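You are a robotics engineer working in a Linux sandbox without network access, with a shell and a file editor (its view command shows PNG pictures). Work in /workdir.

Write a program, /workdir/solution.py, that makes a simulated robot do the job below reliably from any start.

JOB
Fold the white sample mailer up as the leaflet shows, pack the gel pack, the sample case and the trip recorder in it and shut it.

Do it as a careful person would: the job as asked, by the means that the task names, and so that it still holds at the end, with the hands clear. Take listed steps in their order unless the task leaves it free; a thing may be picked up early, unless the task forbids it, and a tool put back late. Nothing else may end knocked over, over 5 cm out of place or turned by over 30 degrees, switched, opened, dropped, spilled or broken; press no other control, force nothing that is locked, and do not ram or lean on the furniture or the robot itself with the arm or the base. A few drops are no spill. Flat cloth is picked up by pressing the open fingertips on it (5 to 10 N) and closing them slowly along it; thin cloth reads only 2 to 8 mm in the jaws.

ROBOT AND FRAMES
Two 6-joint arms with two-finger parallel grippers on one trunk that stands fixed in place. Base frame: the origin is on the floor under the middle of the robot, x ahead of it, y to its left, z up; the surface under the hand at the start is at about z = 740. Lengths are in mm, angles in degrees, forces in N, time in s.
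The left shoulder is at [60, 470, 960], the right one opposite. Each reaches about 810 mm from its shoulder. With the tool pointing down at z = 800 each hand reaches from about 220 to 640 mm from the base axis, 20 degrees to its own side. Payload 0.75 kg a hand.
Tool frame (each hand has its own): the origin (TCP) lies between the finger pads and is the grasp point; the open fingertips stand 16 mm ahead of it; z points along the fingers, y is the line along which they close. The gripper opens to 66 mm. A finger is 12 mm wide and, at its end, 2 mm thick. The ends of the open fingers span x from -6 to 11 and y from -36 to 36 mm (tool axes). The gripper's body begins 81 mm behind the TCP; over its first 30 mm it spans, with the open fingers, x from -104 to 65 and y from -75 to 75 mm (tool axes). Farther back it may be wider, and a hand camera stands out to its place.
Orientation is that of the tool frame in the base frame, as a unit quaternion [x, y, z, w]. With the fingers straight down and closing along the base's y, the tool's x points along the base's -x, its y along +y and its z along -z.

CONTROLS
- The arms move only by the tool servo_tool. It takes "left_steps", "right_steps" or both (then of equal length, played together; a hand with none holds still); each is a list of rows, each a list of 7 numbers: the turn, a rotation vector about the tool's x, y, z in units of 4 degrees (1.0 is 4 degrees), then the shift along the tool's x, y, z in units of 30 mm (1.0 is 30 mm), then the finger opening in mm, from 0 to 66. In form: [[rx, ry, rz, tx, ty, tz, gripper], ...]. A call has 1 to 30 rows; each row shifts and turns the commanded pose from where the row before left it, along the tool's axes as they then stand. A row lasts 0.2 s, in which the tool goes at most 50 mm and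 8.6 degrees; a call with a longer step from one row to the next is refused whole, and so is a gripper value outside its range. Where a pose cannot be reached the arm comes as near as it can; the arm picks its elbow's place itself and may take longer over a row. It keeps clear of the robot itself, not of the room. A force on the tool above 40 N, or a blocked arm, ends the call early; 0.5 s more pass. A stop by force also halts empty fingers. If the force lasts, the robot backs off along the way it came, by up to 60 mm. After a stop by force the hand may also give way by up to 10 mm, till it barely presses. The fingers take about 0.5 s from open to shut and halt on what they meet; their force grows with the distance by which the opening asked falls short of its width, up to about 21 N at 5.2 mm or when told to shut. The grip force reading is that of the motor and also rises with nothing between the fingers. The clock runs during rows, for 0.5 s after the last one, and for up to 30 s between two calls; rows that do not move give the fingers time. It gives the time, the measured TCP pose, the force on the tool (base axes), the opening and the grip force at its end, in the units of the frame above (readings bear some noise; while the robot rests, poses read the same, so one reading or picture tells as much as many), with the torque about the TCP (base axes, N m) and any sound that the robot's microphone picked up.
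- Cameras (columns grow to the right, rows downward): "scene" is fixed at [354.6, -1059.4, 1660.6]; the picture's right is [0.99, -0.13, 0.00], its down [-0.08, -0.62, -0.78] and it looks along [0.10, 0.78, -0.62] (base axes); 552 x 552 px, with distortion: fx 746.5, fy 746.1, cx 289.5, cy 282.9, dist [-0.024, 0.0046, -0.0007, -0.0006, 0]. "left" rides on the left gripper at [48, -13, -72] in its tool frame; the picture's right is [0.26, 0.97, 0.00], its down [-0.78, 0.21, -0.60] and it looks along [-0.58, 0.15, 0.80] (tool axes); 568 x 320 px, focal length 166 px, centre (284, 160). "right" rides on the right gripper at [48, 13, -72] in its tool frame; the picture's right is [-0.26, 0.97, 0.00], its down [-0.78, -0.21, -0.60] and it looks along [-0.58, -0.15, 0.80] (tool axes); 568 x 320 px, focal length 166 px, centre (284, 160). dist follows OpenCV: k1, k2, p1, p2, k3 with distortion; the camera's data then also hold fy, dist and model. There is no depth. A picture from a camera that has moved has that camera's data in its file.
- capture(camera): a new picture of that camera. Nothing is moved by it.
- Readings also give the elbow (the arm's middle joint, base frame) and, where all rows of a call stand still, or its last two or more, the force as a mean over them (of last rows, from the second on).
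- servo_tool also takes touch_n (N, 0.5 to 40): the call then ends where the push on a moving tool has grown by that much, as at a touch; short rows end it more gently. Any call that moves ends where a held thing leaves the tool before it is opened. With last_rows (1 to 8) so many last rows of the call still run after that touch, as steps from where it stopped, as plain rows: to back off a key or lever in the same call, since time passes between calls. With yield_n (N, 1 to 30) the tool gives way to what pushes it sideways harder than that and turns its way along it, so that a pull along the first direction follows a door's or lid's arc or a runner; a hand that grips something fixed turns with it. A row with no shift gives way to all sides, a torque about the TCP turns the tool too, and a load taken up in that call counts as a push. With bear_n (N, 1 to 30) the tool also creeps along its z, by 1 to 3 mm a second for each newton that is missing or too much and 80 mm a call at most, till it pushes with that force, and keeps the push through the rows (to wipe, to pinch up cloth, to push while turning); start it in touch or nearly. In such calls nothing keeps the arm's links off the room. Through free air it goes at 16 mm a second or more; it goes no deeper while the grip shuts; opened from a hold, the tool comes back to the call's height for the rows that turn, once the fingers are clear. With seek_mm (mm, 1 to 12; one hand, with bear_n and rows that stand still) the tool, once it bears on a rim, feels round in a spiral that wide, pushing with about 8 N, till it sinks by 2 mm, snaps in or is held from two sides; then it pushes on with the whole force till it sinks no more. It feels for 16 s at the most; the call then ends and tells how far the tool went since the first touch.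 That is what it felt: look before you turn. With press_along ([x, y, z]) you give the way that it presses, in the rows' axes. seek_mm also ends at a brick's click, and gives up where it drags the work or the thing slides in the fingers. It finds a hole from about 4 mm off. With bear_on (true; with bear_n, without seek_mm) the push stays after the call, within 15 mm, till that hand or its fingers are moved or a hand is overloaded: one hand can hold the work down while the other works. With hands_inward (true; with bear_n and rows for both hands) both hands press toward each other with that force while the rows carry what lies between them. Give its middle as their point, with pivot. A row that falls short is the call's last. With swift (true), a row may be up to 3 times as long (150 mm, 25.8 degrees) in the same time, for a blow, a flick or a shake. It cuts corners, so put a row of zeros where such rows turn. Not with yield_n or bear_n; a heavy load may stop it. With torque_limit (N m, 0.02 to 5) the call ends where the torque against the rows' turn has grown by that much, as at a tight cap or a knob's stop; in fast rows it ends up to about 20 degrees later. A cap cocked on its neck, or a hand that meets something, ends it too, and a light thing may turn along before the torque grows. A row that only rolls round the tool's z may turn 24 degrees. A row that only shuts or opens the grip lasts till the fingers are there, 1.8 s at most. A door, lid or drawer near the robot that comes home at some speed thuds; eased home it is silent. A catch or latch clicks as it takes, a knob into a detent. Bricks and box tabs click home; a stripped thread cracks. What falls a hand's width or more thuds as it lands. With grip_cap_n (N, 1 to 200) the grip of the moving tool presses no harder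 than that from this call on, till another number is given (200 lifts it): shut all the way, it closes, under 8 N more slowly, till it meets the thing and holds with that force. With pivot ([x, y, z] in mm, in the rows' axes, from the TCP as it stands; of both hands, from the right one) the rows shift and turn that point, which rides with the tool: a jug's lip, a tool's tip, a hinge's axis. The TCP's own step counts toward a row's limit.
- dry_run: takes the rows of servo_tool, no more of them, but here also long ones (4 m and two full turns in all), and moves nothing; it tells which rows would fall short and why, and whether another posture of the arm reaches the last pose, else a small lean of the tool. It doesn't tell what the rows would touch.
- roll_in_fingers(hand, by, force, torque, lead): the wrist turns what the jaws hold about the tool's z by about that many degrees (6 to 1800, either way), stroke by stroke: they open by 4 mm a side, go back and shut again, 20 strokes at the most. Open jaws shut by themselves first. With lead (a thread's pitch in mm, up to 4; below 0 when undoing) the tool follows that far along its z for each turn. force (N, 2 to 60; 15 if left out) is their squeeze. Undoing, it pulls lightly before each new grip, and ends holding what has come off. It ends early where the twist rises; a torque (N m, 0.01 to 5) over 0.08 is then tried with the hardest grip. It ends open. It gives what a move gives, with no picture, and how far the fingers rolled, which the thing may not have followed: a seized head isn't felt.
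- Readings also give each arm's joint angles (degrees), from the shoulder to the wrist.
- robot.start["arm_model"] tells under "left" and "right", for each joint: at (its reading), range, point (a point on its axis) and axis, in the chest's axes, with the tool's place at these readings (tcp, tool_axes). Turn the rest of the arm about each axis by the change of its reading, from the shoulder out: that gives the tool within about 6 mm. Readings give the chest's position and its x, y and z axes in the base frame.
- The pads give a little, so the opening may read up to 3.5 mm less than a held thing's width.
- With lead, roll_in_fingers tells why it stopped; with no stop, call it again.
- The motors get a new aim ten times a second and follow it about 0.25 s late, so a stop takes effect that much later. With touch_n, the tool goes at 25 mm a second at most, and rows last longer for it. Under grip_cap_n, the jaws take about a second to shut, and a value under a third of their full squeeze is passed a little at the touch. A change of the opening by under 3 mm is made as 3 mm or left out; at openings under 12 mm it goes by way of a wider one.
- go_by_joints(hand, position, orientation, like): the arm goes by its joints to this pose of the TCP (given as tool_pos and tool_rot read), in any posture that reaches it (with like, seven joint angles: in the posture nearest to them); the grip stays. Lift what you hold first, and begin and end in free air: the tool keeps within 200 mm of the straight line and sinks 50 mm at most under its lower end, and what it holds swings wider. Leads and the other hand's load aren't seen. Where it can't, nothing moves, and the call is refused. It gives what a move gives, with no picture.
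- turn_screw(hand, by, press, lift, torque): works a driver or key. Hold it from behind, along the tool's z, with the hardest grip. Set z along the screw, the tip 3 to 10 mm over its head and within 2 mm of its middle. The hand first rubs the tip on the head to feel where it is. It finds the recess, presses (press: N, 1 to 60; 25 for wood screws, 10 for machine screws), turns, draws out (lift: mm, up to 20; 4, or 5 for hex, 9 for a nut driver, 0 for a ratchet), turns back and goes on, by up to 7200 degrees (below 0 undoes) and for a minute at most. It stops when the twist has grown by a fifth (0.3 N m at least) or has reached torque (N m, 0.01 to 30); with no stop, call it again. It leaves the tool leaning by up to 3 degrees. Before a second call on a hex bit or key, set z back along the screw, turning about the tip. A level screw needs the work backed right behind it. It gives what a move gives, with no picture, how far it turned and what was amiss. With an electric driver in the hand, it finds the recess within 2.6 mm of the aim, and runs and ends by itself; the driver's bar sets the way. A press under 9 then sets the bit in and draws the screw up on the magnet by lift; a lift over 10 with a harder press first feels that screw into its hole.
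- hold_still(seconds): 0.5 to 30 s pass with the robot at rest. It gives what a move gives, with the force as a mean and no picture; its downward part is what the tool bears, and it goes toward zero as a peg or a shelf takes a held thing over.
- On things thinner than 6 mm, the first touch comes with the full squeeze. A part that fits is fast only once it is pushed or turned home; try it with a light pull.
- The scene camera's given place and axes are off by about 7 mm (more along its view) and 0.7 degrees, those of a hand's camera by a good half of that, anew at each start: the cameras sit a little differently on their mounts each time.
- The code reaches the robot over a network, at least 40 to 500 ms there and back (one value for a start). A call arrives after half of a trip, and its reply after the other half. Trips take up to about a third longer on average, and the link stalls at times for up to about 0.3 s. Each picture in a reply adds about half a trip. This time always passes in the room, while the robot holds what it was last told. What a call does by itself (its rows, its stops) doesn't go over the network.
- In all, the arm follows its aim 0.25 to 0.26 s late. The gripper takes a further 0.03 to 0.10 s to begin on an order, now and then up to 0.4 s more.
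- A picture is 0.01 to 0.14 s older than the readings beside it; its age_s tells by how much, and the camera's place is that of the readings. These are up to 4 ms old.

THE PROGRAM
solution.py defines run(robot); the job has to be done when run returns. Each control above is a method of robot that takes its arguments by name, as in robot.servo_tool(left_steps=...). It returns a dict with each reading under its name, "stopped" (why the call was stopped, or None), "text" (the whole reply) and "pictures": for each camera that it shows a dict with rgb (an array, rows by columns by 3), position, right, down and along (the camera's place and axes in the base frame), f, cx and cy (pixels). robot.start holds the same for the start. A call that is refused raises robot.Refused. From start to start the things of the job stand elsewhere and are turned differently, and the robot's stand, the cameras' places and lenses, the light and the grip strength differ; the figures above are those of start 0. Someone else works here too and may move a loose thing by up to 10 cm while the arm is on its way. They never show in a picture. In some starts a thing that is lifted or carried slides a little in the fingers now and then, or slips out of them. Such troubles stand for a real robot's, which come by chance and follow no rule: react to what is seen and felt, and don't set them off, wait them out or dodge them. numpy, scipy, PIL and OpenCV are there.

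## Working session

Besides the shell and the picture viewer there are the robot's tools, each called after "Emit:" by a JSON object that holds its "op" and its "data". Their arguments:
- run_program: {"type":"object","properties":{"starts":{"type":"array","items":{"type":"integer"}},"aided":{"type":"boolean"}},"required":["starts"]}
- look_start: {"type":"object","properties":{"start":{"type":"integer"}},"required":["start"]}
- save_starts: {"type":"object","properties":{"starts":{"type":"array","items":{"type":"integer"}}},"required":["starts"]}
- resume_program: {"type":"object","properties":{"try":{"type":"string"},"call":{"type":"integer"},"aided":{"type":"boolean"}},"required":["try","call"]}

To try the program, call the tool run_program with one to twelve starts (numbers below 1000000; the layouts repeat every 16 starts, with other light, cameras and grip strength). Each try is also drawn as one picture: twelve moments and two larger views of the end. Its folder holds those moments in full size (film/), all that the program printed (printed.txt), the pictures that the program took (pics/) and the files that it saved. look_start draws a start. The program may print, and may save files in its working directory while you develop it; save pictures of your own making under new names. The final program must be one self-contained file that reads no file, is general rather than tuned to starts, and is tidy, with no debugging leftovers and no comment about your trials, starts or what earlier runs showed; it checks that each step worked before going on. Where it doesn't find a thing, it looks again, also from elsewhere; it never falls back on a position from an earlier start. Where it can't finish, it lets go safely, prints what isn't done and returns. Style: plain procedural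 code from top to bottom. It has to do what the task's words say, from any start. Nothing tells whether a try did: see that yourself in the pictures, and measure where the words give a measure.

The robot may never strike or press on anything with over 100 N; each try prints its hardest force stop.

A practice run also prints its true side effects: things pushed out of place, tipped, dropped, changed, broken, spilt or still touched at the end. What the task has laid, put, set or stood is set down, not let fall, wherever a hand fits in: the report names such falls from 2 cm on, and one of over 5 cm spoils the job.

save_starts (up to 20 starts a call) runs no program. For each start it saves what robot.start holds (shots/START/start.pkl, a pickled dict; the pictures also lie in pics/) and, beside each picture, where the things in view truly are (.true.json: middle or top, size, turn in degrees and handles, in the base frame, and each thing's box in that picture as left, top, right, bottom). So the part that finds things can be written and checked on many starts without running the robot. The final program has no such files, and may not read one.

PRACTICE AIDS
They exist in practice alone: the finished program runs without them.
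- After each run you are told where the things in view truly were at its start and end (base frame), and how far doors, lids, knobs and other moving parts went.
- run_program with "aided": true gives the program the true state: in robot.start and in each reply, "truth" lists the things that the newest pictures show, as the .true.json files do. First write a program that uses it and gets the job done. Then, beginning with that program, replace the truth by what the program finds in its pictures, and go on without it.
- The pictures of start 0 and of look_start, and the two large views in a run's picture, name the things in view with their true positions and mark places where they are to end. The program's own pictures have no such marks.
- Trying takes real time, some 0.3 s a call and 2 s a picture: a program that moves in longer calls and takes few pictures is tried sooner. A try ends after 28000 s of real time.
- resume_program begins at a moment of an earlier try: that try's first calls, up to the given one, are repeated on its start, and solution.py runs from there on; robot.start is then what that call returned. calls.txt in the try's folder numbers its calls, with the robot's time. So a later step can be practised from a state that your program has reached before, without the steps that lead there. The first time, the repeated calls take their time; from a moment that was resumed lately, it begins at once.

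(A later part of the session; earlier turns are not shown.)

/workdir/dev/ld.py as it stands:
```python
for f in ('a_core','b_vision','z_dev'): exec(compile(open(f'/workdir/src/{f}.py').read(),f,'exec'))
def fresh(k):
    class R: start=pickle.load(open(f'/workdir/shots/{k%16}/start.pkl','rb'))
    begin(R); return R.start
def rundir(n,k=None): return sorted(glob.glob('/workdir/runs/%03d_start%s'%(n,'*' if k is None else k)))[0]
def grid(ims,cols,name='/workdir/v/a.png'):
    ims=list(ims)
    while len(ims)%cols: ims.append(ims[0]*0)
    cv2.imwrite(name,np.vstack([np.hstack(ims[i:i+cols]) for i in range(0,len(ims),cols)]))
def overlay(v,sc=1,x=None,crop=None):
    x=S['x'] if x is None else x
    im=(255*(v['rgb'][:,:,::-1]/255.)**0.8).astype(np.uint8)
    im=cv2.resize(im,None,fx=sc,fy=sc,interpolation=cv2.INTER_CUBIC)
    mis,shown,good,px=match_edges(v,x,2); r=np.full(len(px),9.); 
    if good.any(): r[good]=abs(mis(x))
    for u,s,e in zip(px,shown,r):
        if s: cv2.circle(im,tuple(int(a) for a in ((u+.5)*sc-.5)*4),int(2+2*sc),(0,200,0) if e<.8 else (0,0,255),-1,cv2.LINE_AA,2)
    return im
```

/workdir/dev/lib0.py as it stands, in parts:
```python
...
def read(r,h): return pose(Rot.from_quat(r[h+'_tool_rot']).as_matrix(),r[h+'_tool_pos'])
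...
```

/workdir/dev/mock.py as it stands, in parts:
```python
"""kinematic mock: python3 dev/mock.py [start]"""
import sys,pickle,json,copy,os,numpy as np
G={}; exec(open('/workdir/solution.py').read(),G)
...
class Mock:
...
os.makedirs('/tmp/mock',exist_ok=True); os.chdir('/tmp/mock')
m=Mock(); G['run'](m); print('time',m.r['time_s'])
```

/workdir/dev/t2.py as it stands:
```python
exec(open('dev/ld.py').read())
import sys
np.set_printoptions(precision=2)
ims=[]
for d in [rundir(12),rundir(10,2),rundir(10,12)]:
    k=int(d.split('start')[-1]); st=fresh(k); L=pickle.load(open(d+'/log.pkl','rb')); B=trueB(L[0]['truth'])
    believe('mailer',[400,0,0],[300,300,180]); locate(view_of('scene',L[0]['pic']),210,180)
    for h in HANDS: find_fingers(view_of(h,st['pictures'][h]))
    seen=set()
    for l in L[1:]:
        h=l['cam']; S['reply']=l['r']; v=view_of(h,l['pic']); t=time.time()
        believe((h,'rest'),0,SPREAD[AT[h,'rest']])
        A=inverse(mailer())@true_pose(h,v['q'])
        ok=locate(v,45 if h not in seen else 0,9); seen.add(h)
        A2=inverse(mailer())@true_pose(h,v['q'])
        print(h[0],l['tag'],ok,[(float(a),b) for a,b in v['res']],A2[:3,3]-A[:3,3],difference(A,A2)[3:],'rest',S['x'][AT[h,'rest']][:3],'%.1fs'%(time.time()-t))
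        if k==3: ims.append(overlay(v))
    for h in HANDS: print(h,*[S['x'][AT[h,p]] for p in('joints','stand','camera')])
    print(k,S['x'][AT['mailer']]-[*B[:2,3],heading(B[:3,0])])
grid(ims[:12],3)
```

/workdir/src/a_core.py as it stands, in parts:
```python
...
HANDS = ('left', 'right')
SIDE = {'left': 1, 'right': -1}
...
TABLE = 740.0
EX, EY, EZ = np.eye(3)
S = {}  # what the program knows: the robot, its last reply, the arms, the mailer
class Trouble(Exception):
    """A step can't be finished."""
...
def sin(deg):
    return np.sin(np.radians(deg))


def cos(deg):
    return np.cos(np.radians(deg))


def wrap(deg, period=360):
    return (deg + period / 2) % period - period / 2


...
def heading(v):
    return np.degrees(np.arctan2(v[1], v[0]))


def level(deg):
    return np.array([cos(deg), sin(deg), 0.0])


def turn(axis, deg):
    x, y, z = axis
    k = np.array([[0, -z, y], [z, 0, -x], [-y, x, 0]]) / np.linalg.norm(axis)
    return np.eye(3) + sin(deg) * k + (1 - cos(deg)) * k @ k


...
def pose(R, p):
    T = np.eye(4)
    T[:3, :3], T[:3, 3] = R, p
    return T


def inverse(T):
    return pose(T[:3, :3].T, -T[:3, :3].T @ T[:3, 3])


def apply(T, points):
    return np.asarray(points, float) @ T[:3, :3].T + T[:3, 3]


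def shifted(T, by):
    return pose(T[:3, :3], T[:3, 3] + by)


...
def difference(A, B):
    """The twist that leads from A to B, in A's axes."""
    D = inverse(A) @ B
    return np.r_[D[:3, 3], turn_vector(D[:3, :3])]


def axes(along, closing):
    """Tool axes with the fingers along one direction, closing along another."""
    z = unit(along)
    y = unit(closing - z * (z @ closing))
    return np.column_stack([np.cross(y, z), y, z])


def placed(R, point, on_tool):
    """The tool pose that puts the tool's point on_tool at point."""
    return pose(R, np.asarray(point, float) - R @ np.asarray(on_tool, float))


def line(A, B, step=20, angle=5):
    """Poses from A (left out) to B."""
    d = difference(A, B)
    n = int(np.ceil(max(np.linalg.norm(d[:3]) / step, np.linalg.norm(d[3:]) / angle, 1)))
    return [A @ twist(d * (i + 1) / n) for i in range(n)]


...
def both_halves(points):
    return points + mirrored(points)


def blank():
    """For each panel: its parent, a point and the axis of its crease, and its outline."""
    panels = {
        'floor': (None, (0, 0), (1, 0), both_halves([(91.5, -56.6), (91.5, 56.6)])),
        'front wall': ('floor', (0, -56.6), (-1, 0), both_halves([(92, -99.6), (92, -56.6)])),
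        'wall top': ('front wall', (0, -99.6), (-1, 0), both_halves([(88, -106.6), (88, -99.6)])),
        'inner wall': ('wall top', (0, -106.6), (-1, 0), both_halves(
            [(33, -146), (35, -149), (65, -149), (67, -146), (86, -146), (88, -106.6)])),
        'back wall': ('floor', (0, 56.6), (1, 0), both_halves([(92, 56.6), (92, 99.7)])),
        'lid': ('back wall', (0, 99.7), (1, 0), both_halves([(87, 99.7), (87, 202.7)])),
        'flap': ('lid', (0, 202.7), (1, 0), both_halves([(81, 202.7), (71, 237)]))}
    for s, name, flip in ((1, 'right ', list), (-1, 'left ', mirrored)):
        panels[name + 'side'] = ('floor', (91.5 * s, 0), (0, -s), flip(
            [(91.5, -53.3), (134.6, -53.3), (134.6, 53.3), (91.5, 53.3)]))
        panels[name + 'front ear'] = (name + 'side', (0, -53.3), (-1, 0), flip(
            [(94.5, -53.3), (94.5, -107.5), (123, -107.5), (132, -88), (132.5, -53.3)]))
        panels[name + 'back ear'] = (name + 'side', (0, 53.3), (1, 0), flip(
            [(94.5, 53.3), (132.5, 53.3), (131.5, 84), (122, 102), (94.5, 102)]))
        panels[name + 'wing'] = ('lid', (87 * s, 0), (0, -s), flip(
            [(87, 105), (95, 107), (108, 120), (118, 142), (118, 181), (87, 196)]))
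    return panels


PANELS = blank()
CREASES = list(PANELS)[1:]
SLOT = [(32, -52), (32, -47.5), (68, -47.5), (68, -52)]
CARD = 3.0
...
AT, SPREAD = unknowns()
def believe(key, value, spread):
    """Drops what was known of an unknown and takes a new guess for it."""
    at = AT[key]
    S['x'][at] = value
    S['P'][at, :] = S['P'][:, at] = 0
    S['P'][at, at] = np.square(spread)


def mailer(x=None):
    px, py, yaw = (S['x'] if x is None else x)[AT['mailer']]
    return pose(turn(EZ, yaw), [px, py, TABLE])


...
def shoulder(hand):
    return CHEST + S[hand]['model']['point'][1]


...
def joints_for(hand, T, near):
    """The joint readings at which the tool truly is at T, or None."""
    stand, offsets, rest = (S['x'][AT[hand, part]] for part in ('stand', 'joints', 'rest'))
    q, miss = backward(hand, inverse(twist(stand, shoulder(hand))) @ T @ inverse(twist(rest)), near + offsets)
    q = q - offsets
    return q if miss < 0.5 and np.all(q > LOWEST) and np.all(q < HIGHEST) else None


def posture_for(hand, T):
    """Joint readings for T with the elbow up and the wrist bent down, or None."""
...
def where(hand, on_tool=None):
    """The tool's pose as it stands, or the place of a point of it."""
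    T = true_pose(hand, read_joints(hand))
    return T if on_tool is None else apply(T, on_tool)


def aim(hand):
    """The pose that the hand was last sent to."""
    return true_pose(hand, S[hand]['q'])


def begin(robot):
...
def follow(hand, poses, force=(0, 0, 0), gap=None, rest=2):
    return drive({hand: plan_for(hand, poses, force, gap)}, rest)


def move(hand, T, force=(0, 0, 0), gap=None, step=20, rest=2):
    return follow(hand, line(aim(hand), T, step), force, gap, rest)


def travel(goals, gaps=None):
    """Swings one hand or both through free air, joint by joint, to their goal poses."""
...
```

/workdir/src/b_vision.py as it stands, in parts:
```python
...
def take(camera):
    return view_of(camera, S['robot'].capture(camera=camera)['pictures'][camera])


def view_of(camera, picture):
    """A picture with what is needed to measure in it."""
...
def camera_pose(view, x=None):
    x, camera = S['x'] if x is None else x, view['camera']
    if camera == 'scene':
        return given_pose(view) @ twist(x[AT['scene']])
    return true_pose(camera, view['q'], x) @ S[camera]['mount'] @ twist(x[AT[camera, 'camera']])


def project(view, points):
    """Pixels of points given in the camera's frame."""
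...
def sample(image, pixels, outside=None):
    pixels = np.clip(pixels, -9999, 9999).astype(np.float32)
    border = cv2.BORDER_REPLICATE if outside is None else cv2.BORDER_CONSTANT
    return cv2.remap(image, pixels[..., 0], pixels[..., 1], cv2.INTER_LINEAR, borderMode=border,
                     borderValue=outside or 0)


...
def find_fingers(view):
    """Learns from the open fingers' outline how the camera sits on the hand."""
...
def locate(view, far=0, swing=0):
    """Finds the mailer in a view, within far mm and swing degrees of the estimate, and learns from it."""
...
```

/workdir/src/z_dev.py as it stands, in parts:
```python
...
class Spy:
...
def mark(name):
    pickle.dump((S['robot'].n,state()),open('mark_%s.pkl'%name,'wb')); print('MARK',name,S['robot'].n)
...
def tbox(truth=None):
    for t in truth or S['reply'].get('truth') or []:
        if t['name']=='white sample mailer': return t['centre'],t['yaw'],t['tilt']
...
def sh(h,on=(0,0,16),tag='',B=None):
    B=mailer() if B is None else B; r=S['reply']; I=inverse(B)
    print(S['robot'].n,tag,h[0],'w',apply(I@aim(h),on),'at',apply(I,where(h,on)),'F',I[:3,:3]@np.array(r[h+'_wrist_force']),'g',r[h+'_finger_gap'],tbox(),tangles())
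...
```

View /workdir/v/a.png

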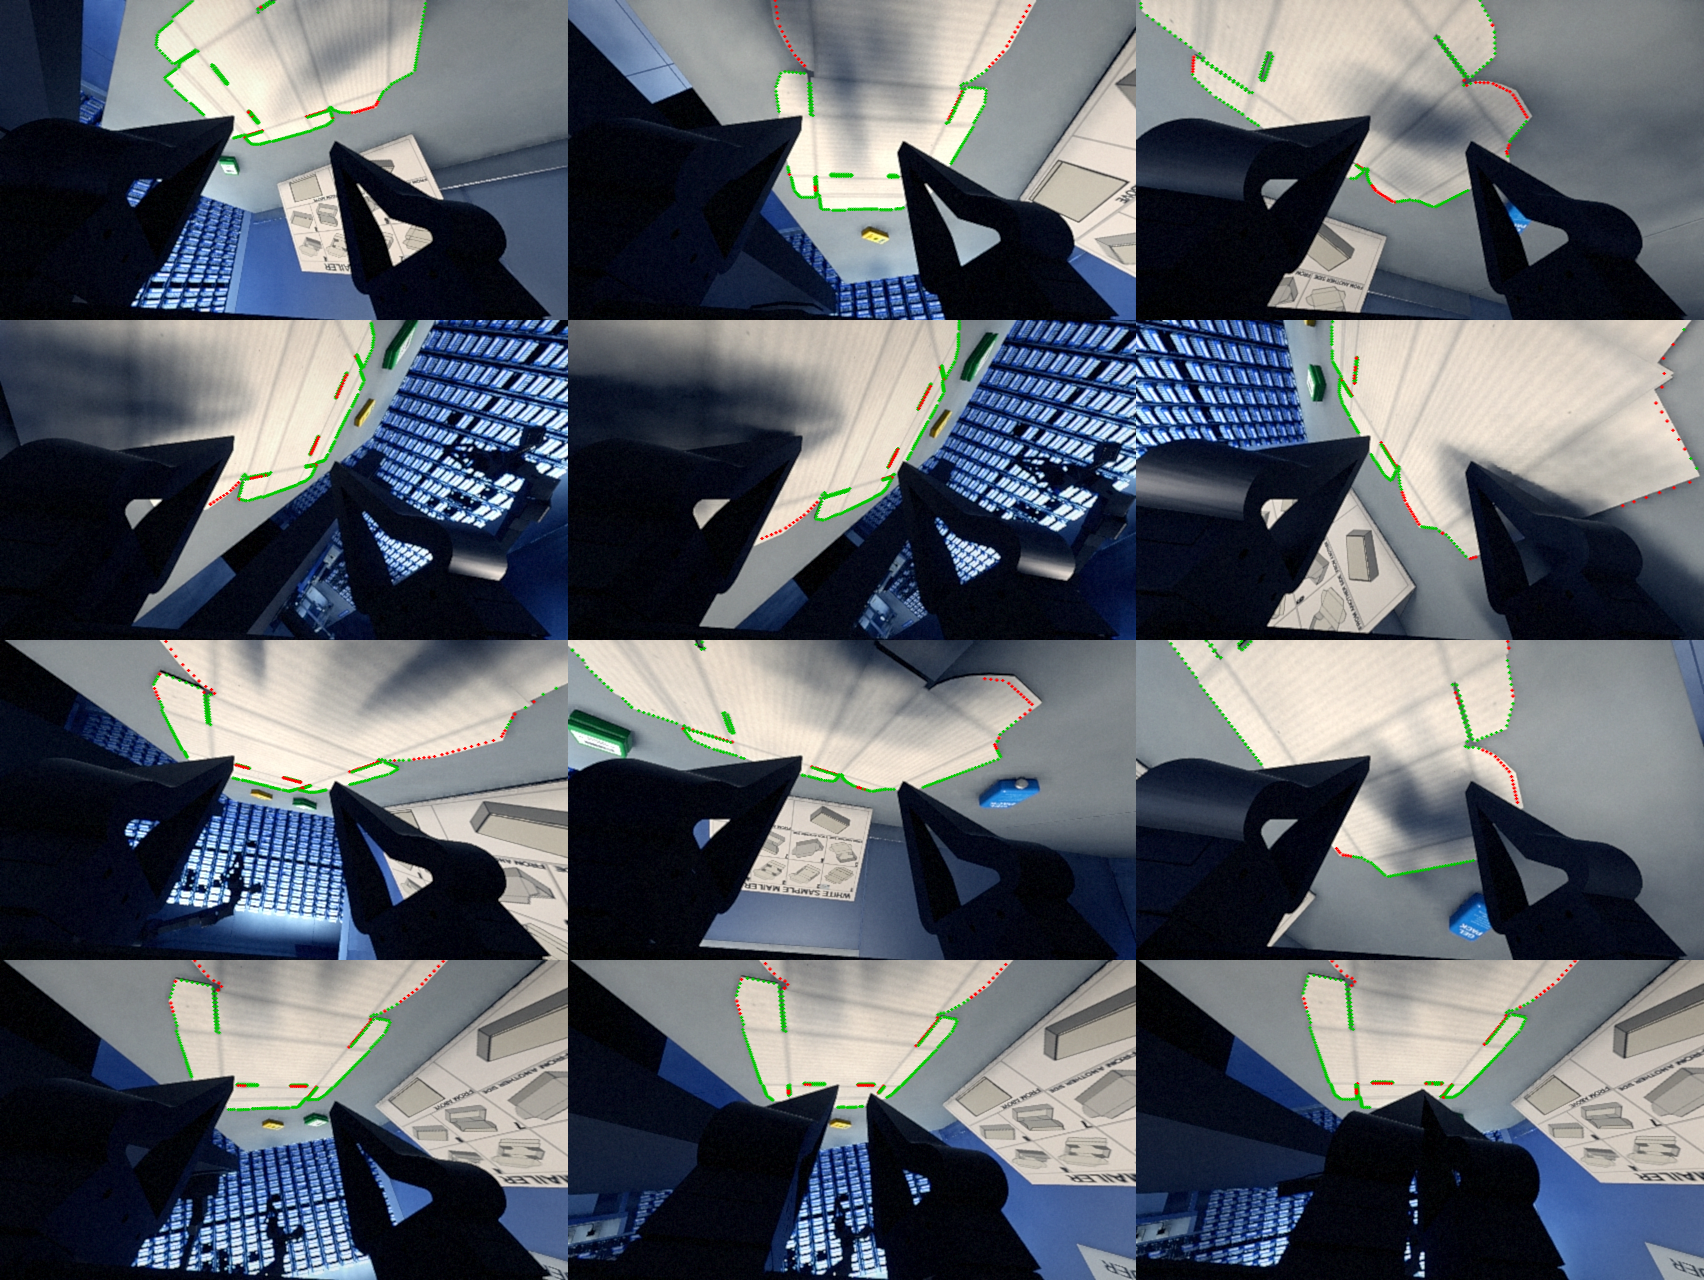

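```bash
cd /workdir && cat > dev/t3.py <<'E'
exec(open('dev/ld.py').read())
import warnings; warnings.simplefilter('ignore')
sc=5; X=np.arange(0,145,1/sc); Y=np.arange(245,-155,-1/sc); G=np.stack(np.meshgrid(X,Y,[3.]),-1)[:,:,0]
acc=[]
for d in [rundir(12),rundir(10,2),rundir(10,12)]:
    k=int(d.split('start')[-1]); st=fresh(k); L=pickle.load(open(d+'/log.pkl','rb'))
    believe('mailer',[400,0,0],[300,300,180]); locate(view_of('scene',L[0]['pic']),210,180)
    for h in HANDS: find_fingers(view_of(h,st['pictures'][h]))
    seen=set()
    for l in L[1:]:
        h=l['cam']; S['reply']=l['r']; v=view_of(h,l['pic']); ok=locate(v,45 if h not in seen else 0,9); seen.add(h)
        for m in(1,-1):
            P=apply(inverse(camera_pose(v))@mailer(),G*[m,1,1]); px=project(v,P); dist=np.linalg.norm(P,axis=2)
            eye=(inverse(mailer())@camera_pose(v))[2,3]
            w=((sample(v['robot'],px,1)<.1)&(P[...,2]>20))*(eye/dist**2)**4
            l_=sample(v['light'],px); l_=l_-cv2.GaussianBlur(l_,(0,0),25)
            if not acc: acc=[0,0]
            acc[0]=acc[0]+w*l_; acc[1]=acc[1]+w
im=np.clip(128+500*acc[0]/(acc[1]+1e-30),0,255).astype(np.uint8); im=cv2.cvtColor(im,cv2.COLOR_GRAY2BGR)
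for n,q in PANELS.items():
    for p in q[3]:
        cv2.circle(im,(int(p[0]*sc),int((245-p[1])*sc)),3,(0,0,255),-1)
for x in range(0,145,10):
    for y in range(-150,245,10): cv2.circle(im,(x*sc,(245-y)*sc),1,(0,255,0) if x%50 or y%50 else (255,0,0),-1+3*(not(x%50 or y%50)))
cv2.imwrite('v/a.png',np.hstack([im[:1000],im[1000:]]))
E
python3 dev/t3.py
```

```text
(no output)
```

View /workdir/v/a.png

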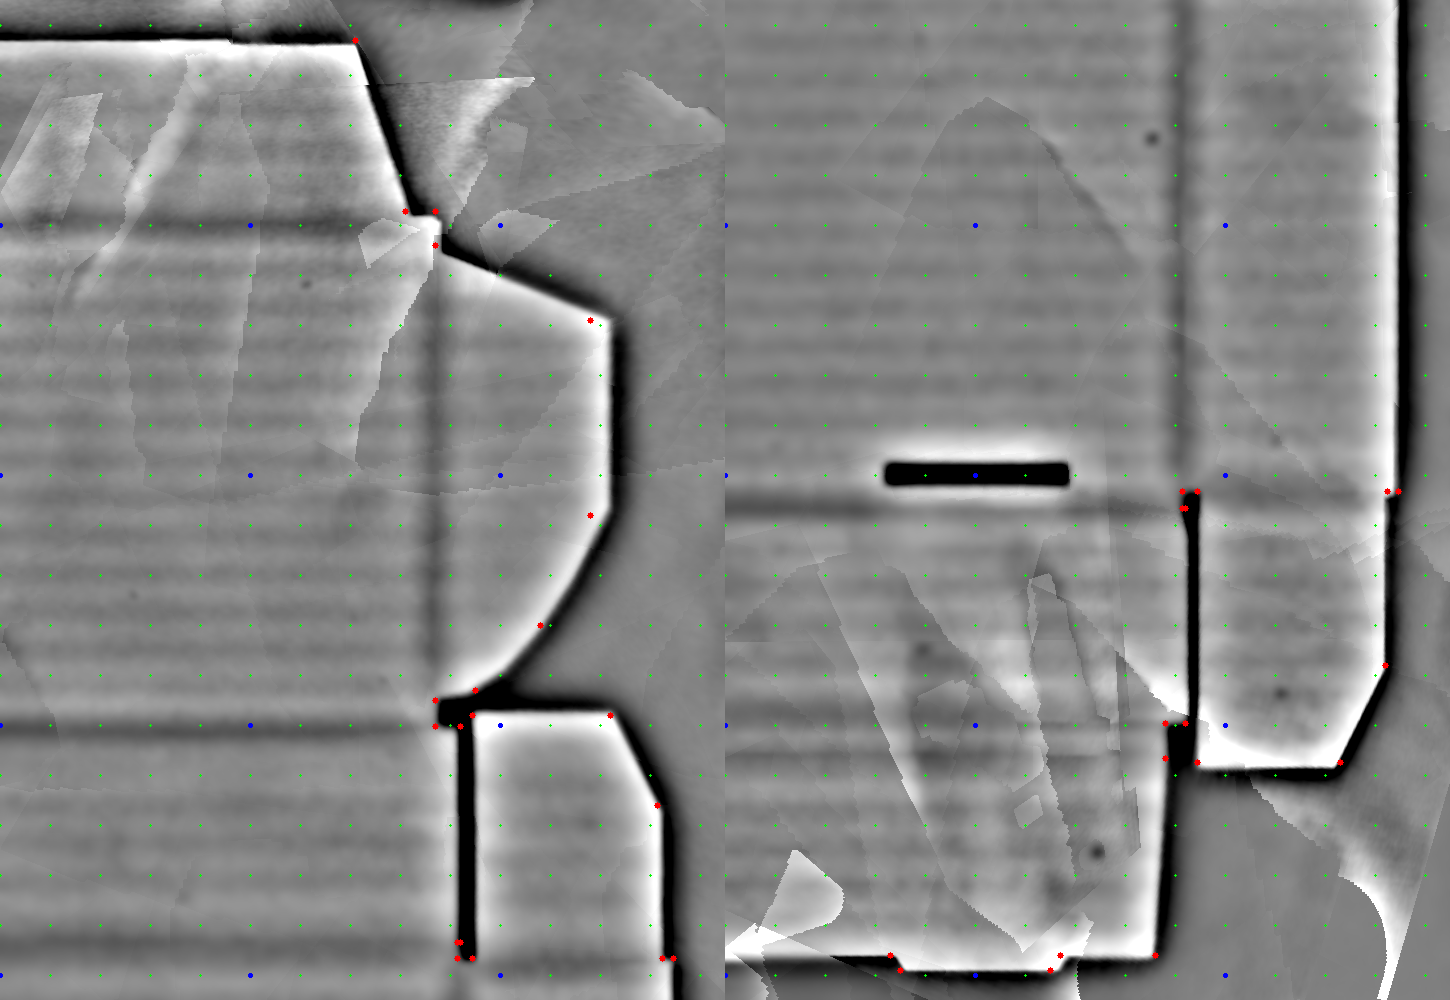

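```bash
cd /workdir && python3 - <<'E'
s=open('src/a_core.py').read()
s=s.replace("[(33, -146), (35, -149), (65, -149), (67, -146), (86, -146), (88, -106.6)]","[(32.5, -146), (35, -149), (66, -149), (68.5, -146), (86, -146), (88.4, -106.6)]")
s=s.replace("both_halves([(88, -106.6), (88, -99.6)])","both_halves([(88.4, -106.6), (88.4, -99.6)])")
s=s.replace("[(81, 202.7), (71, 237)]","[(81.8, 202.7), (71.3, 236.6)]")
s=s.replace("(94.5, -107.5), (123, -107.5), (132, -88), (132.5, -53.3)","(94.5, -108.4), (123, -108.4), (132.3, -89), (132.5, -53.3)")
s=s.replace("(131.5, 84), (122, 102), (94.5, 102)","(132.4, 83), (122.5, 102.5), (94.5, 102.5)")
s=s.replace("[(87, 105), (95, 107), (108, 120), (118, 142), (118, 181), (87, 196)]","[(87, 105.3), (95, 107), (101, 111.3), (112.5, 125), (122.2, 143), (122.2, 181), (87, 195.2)]")
s=s.replace("SLOT = [(32, -52), (32, -47.5), (68, -47.5), (68, -52)]","SLOT = [(31.8, -52), (31.8, -47.5), (68.7, -47.5), (68.7, -52)]")
open('src/a_core.py','w').write(s)
E
python3 dev/t2.py | sed -n '1,10p;28,36p'
cat > src/c_steps.py <<'E'


# ---------------------------------------------------------------- looking

TIP = np.array([4, 0, 16.0])    # between the fingertips, in the tool's frame


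def pointing(hand, target, distance, tilt, swing=0, roll=0):
    """A pose that points at target, leaning away from the hand's own shoulder."""
    way = heading(target - shoulder(hand)) + SIDE[hand] * swing
    along = level(way) * sin(tilt) - EZ * cos(tilt)
    return pose(axes(along, level(way + 90)) @ turn(EZ, SIDE[hand] * roll), target - along * distance)


def parked(hand):
    return pose(axes(-EZ, EY), [330, SIDE[hand] * 400, TABLE + 220])


def park(*hands):
    travel({hand: parked(hand) for hand in hands}, {hand: 66 for hand in hands})


def calibrate():
    """Finds the blank, and learns from pictures of it where the hands truly are."""
    believe('mailer', [400, 0, 0], SPREAD[AT['mailer']])
    if not locate(view_of('scene', S['robot'].start['pictures']['scene']), 210, 180):
        raise Trouble('the mailer is not to be seen')
    for hand in HANDS:
        find_fingers(view_of(hand, S['robot'].start['pictures'][hand]))
    park(*HANDS)
    for hand in HANDS:
        far = 45
        for nearer, *stance in ((0, 220, 25, 0, 0), (60, 130, 10, 0, -70), (50, 120, 45, -40, -90), (60, 120, 20, 20, 60)):
            middle = apply(mailer(), [0, 44, 0])
            T = pointing(hand, middle + nearer * level(heading(shoulder(hand) - middle)), *stance)
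            if posture_for(hand, T) is not None:
                travel({hand: T})
                if locate(take(hand), far, 9):
                    far = 0
        park(hand)


# ---------------------------------------------------------------- moving the mailer

def lift(hand, by=60):
    move(hand, shifted(aim(hand), by * EZ))


def press_down(hand, T, newtons):
    """From above T, sets the fingertips down there and presses."""
    poses = line(aim(hand), shifted(T, 8 * EZ)) + line(shifted(T, 8 * EZ), T, 3)
    ramp = np.linspace(0, -newtons, 5)[1:]
    follow(hand, poses + [T] * len(ramp), np.outer(np.r_[np.zeros(len(poses)), ramp], EZ))


def let_up(hand, by=70):
    T = where(hand)
    follow(hand, [T, T] + line(T, shifted(T, by * EZ)), np.outer(np.r_[0.5, np.zeros(1 + len(line(T, shifted(T, by * EZ))))], S[hand]['force']))


def on_the_way(goal, share):
    """The mailer's pose after a share of the slide to goal; it turns about the blank's middle."""
    B, middle = mailer(), np.array([0, 44, 0])
    yaw = wrap(heading(goal[:3, 0]) - heading(B[:3, 0]))
    point = apply(B, middle) * (1 - share) + apply(goal, middle) * share
    return placed(turn(EZ, yaw * share) @ B[:3, :3], point, middle)


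def best_stroke(goal, spots):
    """The hand and its pose on the mailer with which most of the slide can be done, and that share."""
    best = (0, 0, None, None)
    shares = np.linspace(0, 1, 13)
    route = [on_the_way(goal, share) for share in shares]
    for hand in HANDS:
        for spot, ways in spots:
            for way in ways:
                grasp = placed(axes(-EZ, level(way)), [*spot, CARD], TIP)
                q, done, stretch = posture_for(hand, shifted(route[0] @ grasp, 60 * EZ)), 0, 0
                for share, B in zip(shares, route):
                    T = B @ grasp
                    far = np.linalg.norm((T[:3, 3] - shoulder(hand))[:2])
                    q = joints_for(hand, T, q) if q is not None and far < 585 and T[0, 3] > 340 else None
                    if q is None:
                        break
                    done, stretch = share, max(stretch, far + np.linalg.norm(np.subtract(spot, [0, 44])) / 2)
                best = max(best, (done, -stretch, hand, grasp), key=lambda option: option[:2])
    return best[2], best[3], best[0]


def slide_mailer(goal, spots):
    """Slides and turns the mailer on the table with two fingertips until it lies at goal."""
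    for _ in range(6):
        off = difference(mailer(), goal)
        if np.linalg.norm(off[:2]) < 10 and abs(off[5]) < 5:
            return
        hand, grasp, share = best_stroke(goal, spots)
        if share == 0:
            break
        end = on_the_way(goal, share)
        travel({hand: shifted(mailer() @ grasp, 60 * EZ)}, {hand: 66})
        press_down(hand, mailer() @ grasp, 7)
        start = where(hand)
        off = difference(mailer(), end)
        count = int(max(np.linalg.norm(off[:2]) / 10, abs(off[5]) / 3, 3))
        poses = [on_the_way(goal, share * s) @ grasp for s in np.linspace(0, 1, count + 1)]
        drag = [2.5 * (B[:3, 3] - A[:3, 3]) / max(np.linalg.norm(B[:3, 3] - A[:3, 3]), 4) for A, B in zip(poses, poses[1:])]
        follow(hand, poses[1:] + poses[-1:], np.array(drag + [np.zeros(3)]) - 7 * EZ)
        moved = where(hand) @ inverse(start) @ mailer()
        sh(hand, TIP, 'slid', end)
        let_up(hand, 110)
        believe('mailer', [*moved[:2, 3], heading(moved[:3, 0])], [30, 30, 15])
        ok = locate(take(hand), 60, 30)
        print('slide', hand, share, ok, 'exp', moved[:2, 3], round(heading(moved[:3, 0]), 1), 'seen', S['x'][AT['mailer']], 'goal', end[:2, 3], round(heading(end[:3, 0]), 1))
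        park(hand)
    raise Trouble('the mailer does not slide to where it can be folded')
E
cat > src/e.py <<'E'
def main(robot):
    begin(Spy(robot))
    calibrate(); mark('cal')
    print(S['x'][AT['mailer']],tbox())
    spots=[((x,y),range(0,360,45)) for x in(-60,0,60) for y in(-60,0,44,100,160)]
    slide_mailer(pose(turn(EZ,-90),[380,0,TABLE]),spots); mark('A1')
E
cat > mk.sh <<'E'
#!/bin/bash
cd /workdir; cat src/a_core.py src/b_vision.py src/c_steps.py src/z_dev.py src/e.py > solution.py; python3 -c "compile(open('solution.py').read(),'s','exec')"
E
chmod +x mk.sh; ./mk.sh
python3 - <<'E'
s=open('dev/mock.py').read()
s=s.replace("m=Mock();","""_loc=G['locate']
G['locate']=lambda v,far=0,swing=0: _loc(v,far,swing) if far>200 else True
m=Mock();""")
open('dev/mock.py','w').write(s)
E
time python3 dev/mock.py 3 | tail
```

```text
l  True [(0.9, 289)] [-0.66  7.41 -1.4 ] [-1.06  0.05  3.99] rest [0.03 0.02 0.01] 0.2s
l  True [(0.96, 254)] [ 1.2  -0.18  0.79] [ 0.13  0.   -0.06] rest [ 0.01  0.28 -0.09] 0.1s
l  True [(0.98, 233)] [-0.11  0.07 -0.06] [ 0.01  0.08 -0.09] rest [0.04 0.06 0.02] 0.1s
l  True [(0.91, 247)] [ 2.68 -0.55  1.71] [-0.49 -0.36  0.07] rest [ 0.16  0.17 -0.25] 0.2s
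l  True [(0.87, 232)] [0.76 0.26 0.57] [-0.02 -0.08 -0.03] rest [ 0.2   0.17 -0.22] 0.2s
l  True [(0.84, 175)] [-0.69  0.01 -0.32] [ 0.01 -0.05 -0.12] rest [ 0.24  0.13 -0.03] 0.2s
l  True [(0.83, 244)] [-0.26 -0.28 -0.11] [ 0.05 -0.08  0.06] rest [-0.06 -0.23  0.14] 0.2s
l  True [(0.91, 210)] [-0.16 -0.16 -0.2 ] [-0.06  0.03 -0.03] rest [ 0.17 -0.05  0.05] 0.2s
l  True [(0.99, 164)] [-0.23 -0.22  0.19] [ 0.1   0.05 -0.06] rest [ 0.29  0.   -0.13] 0.2s
l  True [(0.88, 257)] [-0.05  0.01  0.15] [0.   0.   0.02] rest [-0.05 -0.01 -0.12] 0.1s
l  True [(0.96, 293)] [ 11.82 -19.04  -1.74] [-1.6   2.89 -1.94] rest [-0.01  0.05 -0.  ] 0.2s
l  True [(0.88, 319)] [-0.91 -0.06  1.09] [ 0.18 -0.09 -0.08] rest [-0.29 -0.03 -0.31] 0.2s
l  True [(0.84, 222)] [-0.75  1.31  0.08] [ 0.24 -0.19  0.03] rest [-0.61 -0.28  0.1 ] 0.2s
l  True [(0.9, 220)] [-0.5   0.95  0.2 ] [0.03 0.01 0.05] rest [-0.42  0.    0.  ] 0.2s
l  True [(0.87, 190)] [-0.03  0.42  0.65] [0.03 0.12 0.  ] rest [ 0.12 -0.28 -0.29] 0.2s
l  True [(0.92, 285)] [-1.81  0.45  0.56] [0.28 0.03 0.03] rest [-0.25 -0.2   0.5 ] 0.2s
l  True [(0.8, 210)] [-0.3   1.08  0.32] [ 0.03 -0.01 -0.06] rest [ 0.16 -0.4   0.43] 0.2s
l  True [(0.94, 247)] [-0.51  1.32  0.17] [-0.11 -0.1  -0.14] rest [ 0.13 -0.39  0.66] 0.2s
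l  True [(0.94, 187)] [0.39 0.94 0.05] [ 0.05  0.22 -0.06] rest [ 0.75  0.18 -0.07] 0.2s
MARK cal 19
[392.1 -26.8 -16.8] ([391.0, -35.0, 741.0], -17.0, 0)
22 slid l w [-60.  44.   3.] at [-67.2  37.7 -14.5] F [-0.2 -0.8  0.2] g 66.0 ([391.0, -35.0, 741.0], -17.0, 0) {}
slide left 1.0 True exp [368.4  -0. ] -90.0 seen [368.4  -0.  -90. ] goal [380.   0.] -90.0
29 slid l w [-60.  -0.   3.] at [-67.3  -5.7 -12.7] F [-0.2 -0.8  0.2] g 66.0 ([391.0, -35.0, 741.0], -17.0, 0) {}
slide left 1.0 True exp [379.8  -0. ] -90.0 seen [379.8  -0.  -90. ] goal [380.   0.] -90.0
MARK A1 32
time 84.20000000000002
real	0m5.189s
user	0m5.305s
sys	0m0.143s
```

Emit:
{"op": "run_program", "data": {"starts": [3], "aided": true}}

```text
start 3: the program ran to its end; ended at 75 s after 26 calls; force stops 0; side effects: none; picture: runs/013_start3/film.png
truly, at the start (base frame, mm): white sample mailer middle [391.0, -35.0, 741.0], turned -17.0 degrees; gel pack middle [458.0, 293.0, 751.0], turned -65.0 degrees; white sample mailer inside top [391.0, -33.0, 743.0], turned -17.0 degrees; sample case middle [498.0, -301.0, 752.0], turned 46.0 degrees; trip recorder middle [362.0, -284.0, 749.0], turned -139.0 degrees; white sample mailer left back ear middle [305.0, 72.0, 741.0], turned to 0.0 degrees (shut 90.0, open 0.0); white sample mailer inner wall middle [354.0, -157.0, 741.0], turned to 0.0 degrees (shut 90.0, open 0.0); white sample mailer left lid wing middle [337.0, 142.0, 741.0], turned to 0.0 degrees (shut 90.0, open 0.0); white sample mailer wall top middle [361.0, -134.0, 741.0], turned to -0.0 degrees (shut 90.0, open 0.0); white sample mailer back wall middle [413.0, 40.0, 741.0], turned to -0.0 degrees (shut 90.0, open 0.0); white sample mailer front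 wall middle [368.0, -110.0, 741.0], turned to -0.0 degrees (shut 90.0, open 0.0); white sample mailer lid middle [434.0, 110.0, 741.0], turned to -0.0 degrees (shut 90.0, open 0.0); white sample mailer left side middle [282.0, -2.0, 741.0], turned to 0.0 degrees (shut 90.0, open 0.0); white sample mailer right front ear middle [476.0, -144.0, 741.0], turned to -0.0 degrees (shut 90.0, open 0.0); white sample mailer lid flap middle [454.0, 176.0, 741.0], turned to 0.0 degrees (shut 90.0, open 0.0); white sample mailer left front ear middle [259.0, -79.0, 741.0], turned to -0.0 degrees (shut 90.0, open 0.0)
truly, at the end (base frame, mm): white sample mailer middle [412.0, -27.0, 741.0], turned -36.0 degrees; gel pack middle [458.0, 293.0, 751.0], turned -65.0 degrees; white sample mailer inside top [413.0, -25.0, 743.0], turned -36.0 degrees; sample case middle [498.0, -301.0, 752.0], turned 46.0 degrees; trip recorder middle [362.0, -284.0, 749.0], turned -139.0 degrees; white sample mailer left lid wing middle [419.0, 158.0, 742.0], turned to 0.1 degrees (shut 90.0, open 0.0); white sample mailer inner wall middle [337.0, -130.0, 742.0], turned to -0.0 degrees (shut 90.0, open 0.0); white sample mailer right front ear middle [456.0, -158.0, 742.0], turned to 0.0 degrees (shut 90.0, open 0.0); white sample mailer wall top middle [351.0, -110.0, 742.0], turned to -0.0 degrees (shut 90.0, open 0.0); white sample mailer left back ear middle [366.0, 102.0, 742.0], turned to 0.1 degrees (shut 90.0, open 0.0); white sample mailer front wall middle [366.0, -90.0, 742.0], turned to 0.2 degrees (shut 90.0, open 0.0); white sample mailer lid flap middle [541.0, 151.0, 742.0], turned to 0.0 degrees (shut 90.0, open 0.0); white sample mailer lid middle [501.0, 96.0, 742.0], turned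 to 0.0 degrees (shut 90.0, open 0.0); white sample mailer right side middle [503.0, -93.0, 742.0], turned to 0.1 degrees (shut 90.0, open 0.0); white sample mailer left side middle [320.0, 40.0, 742.0], turned to 0.1 degrees (shut 90.0, open 0.0); white sample mailer left front ear middle [273.0, -25.0, 742.0], turned to 0.0 degrees (shut 90.0, open 0.0)
truly, parts that move: white sample mailer left back ear turns from 90 (shut) to 0 (open) degrees: 0 at the start, 0 to 0.1 on the way, 0.1 at the end; white sample mailer inner wall turns from 90 (shut) to 0 (open) degrees: 0 at the start, 0 to 0 on the way, -0 at the end; white sample mailer left lid wing turns from 90 (shut) to 0 (open) degrees: 0 at the start, 0 to 0.1 on the way, 0.1 at the end; white sample mailer wall top turns from 90 (shut) to 0 (open) degrees: -0 at the start, -0 to -0 on the way, -0 at the end; white sample mailer back wall turns from 90 (shut) to 0 (open) degrees: -0 at the start, -0 to 0.1 on the way, 0 at the end; white sample mailer front wall turns from 90 (shut) to 0 (open) degrees: -0 at the start, -0 to 0.2 on the way, 0.2 at the end; white sample mailer lid turns from 90 (shut) to 0 (open) degrees: -0 at the start, -0 to 0.1 on the way, 0 at the end; white sample mailer left side turns from 90 (shut) to 0 (open) degrees: 0 at the start, 0 to 0.1 on the way, 0.1 at the end
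MARK cal 19
[389.9 -34.2 -16.9] ([391.0, -35.0, 741.0], -17.0, 0)
22 slid l w [-60.  44.   3.] at [-54.9  41.1   3. ] F [-6.6 -6.7 12.9] g 65.7 ([412.0, -26.0, 741.0], -36.0, 0) {}
slide left 1.0 False exp [375.7  -3.9] -91.6 seen [375.7  -3.9 -91.6] goal [380.   0.] -90.0
MARK A1 26
```

```bash
cd /workdir && cat > dev/t4.py <<'E'
exec(open('dev/ld.py').read()); exec(open('src/c_steps.py').read())
d=rundir(13); n,st=pickle.load(open(d+'/mark_cal.pkl','rb')); S.update(st)
spots=[((x,y),range(0,360,45)) for x in(-60,0,60) for y in(-60,0,44,100,160)]
goal=pose(turn(EZ,-90),[380,0,TABLE]); h,g,sh_=best_stroke(goal,spots); print(h,g)
B1=pose(turn(EZ,-36),[411,-25.5,740]); E=pose(turn(EZ,-91.6),[375.7,-3.9,740])
for s in(1,-1):
    p=apply(g,[4,34*s,16]); print(p,apply(inverse(B1)@E,p))
E
python3 dev/t4.py; cat runs/013_start3/calls.txt | cut -c1-200 | tail -8
```

```text
left [[  0.   1.  -0. -60.]
 [  1.   0.  -0.  40.]
 [  0.   0.  -1.  19.]
 [  0.   0.   0.   1.]]
[-26.  44.   3.] [-19.6  43.    3. ]
[-94.  44.   3.] [-58.1  99.1   3. ]
19 47.9 s servo_tool
20 54.0 s servo_tool
21 57.0 s servo_tool
22 63.0 s servo_tool
23 65.6 s servo_tool
24 65.6 s capture
25 72.7 s servo_tool
26 74.5 s servo_tool
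```

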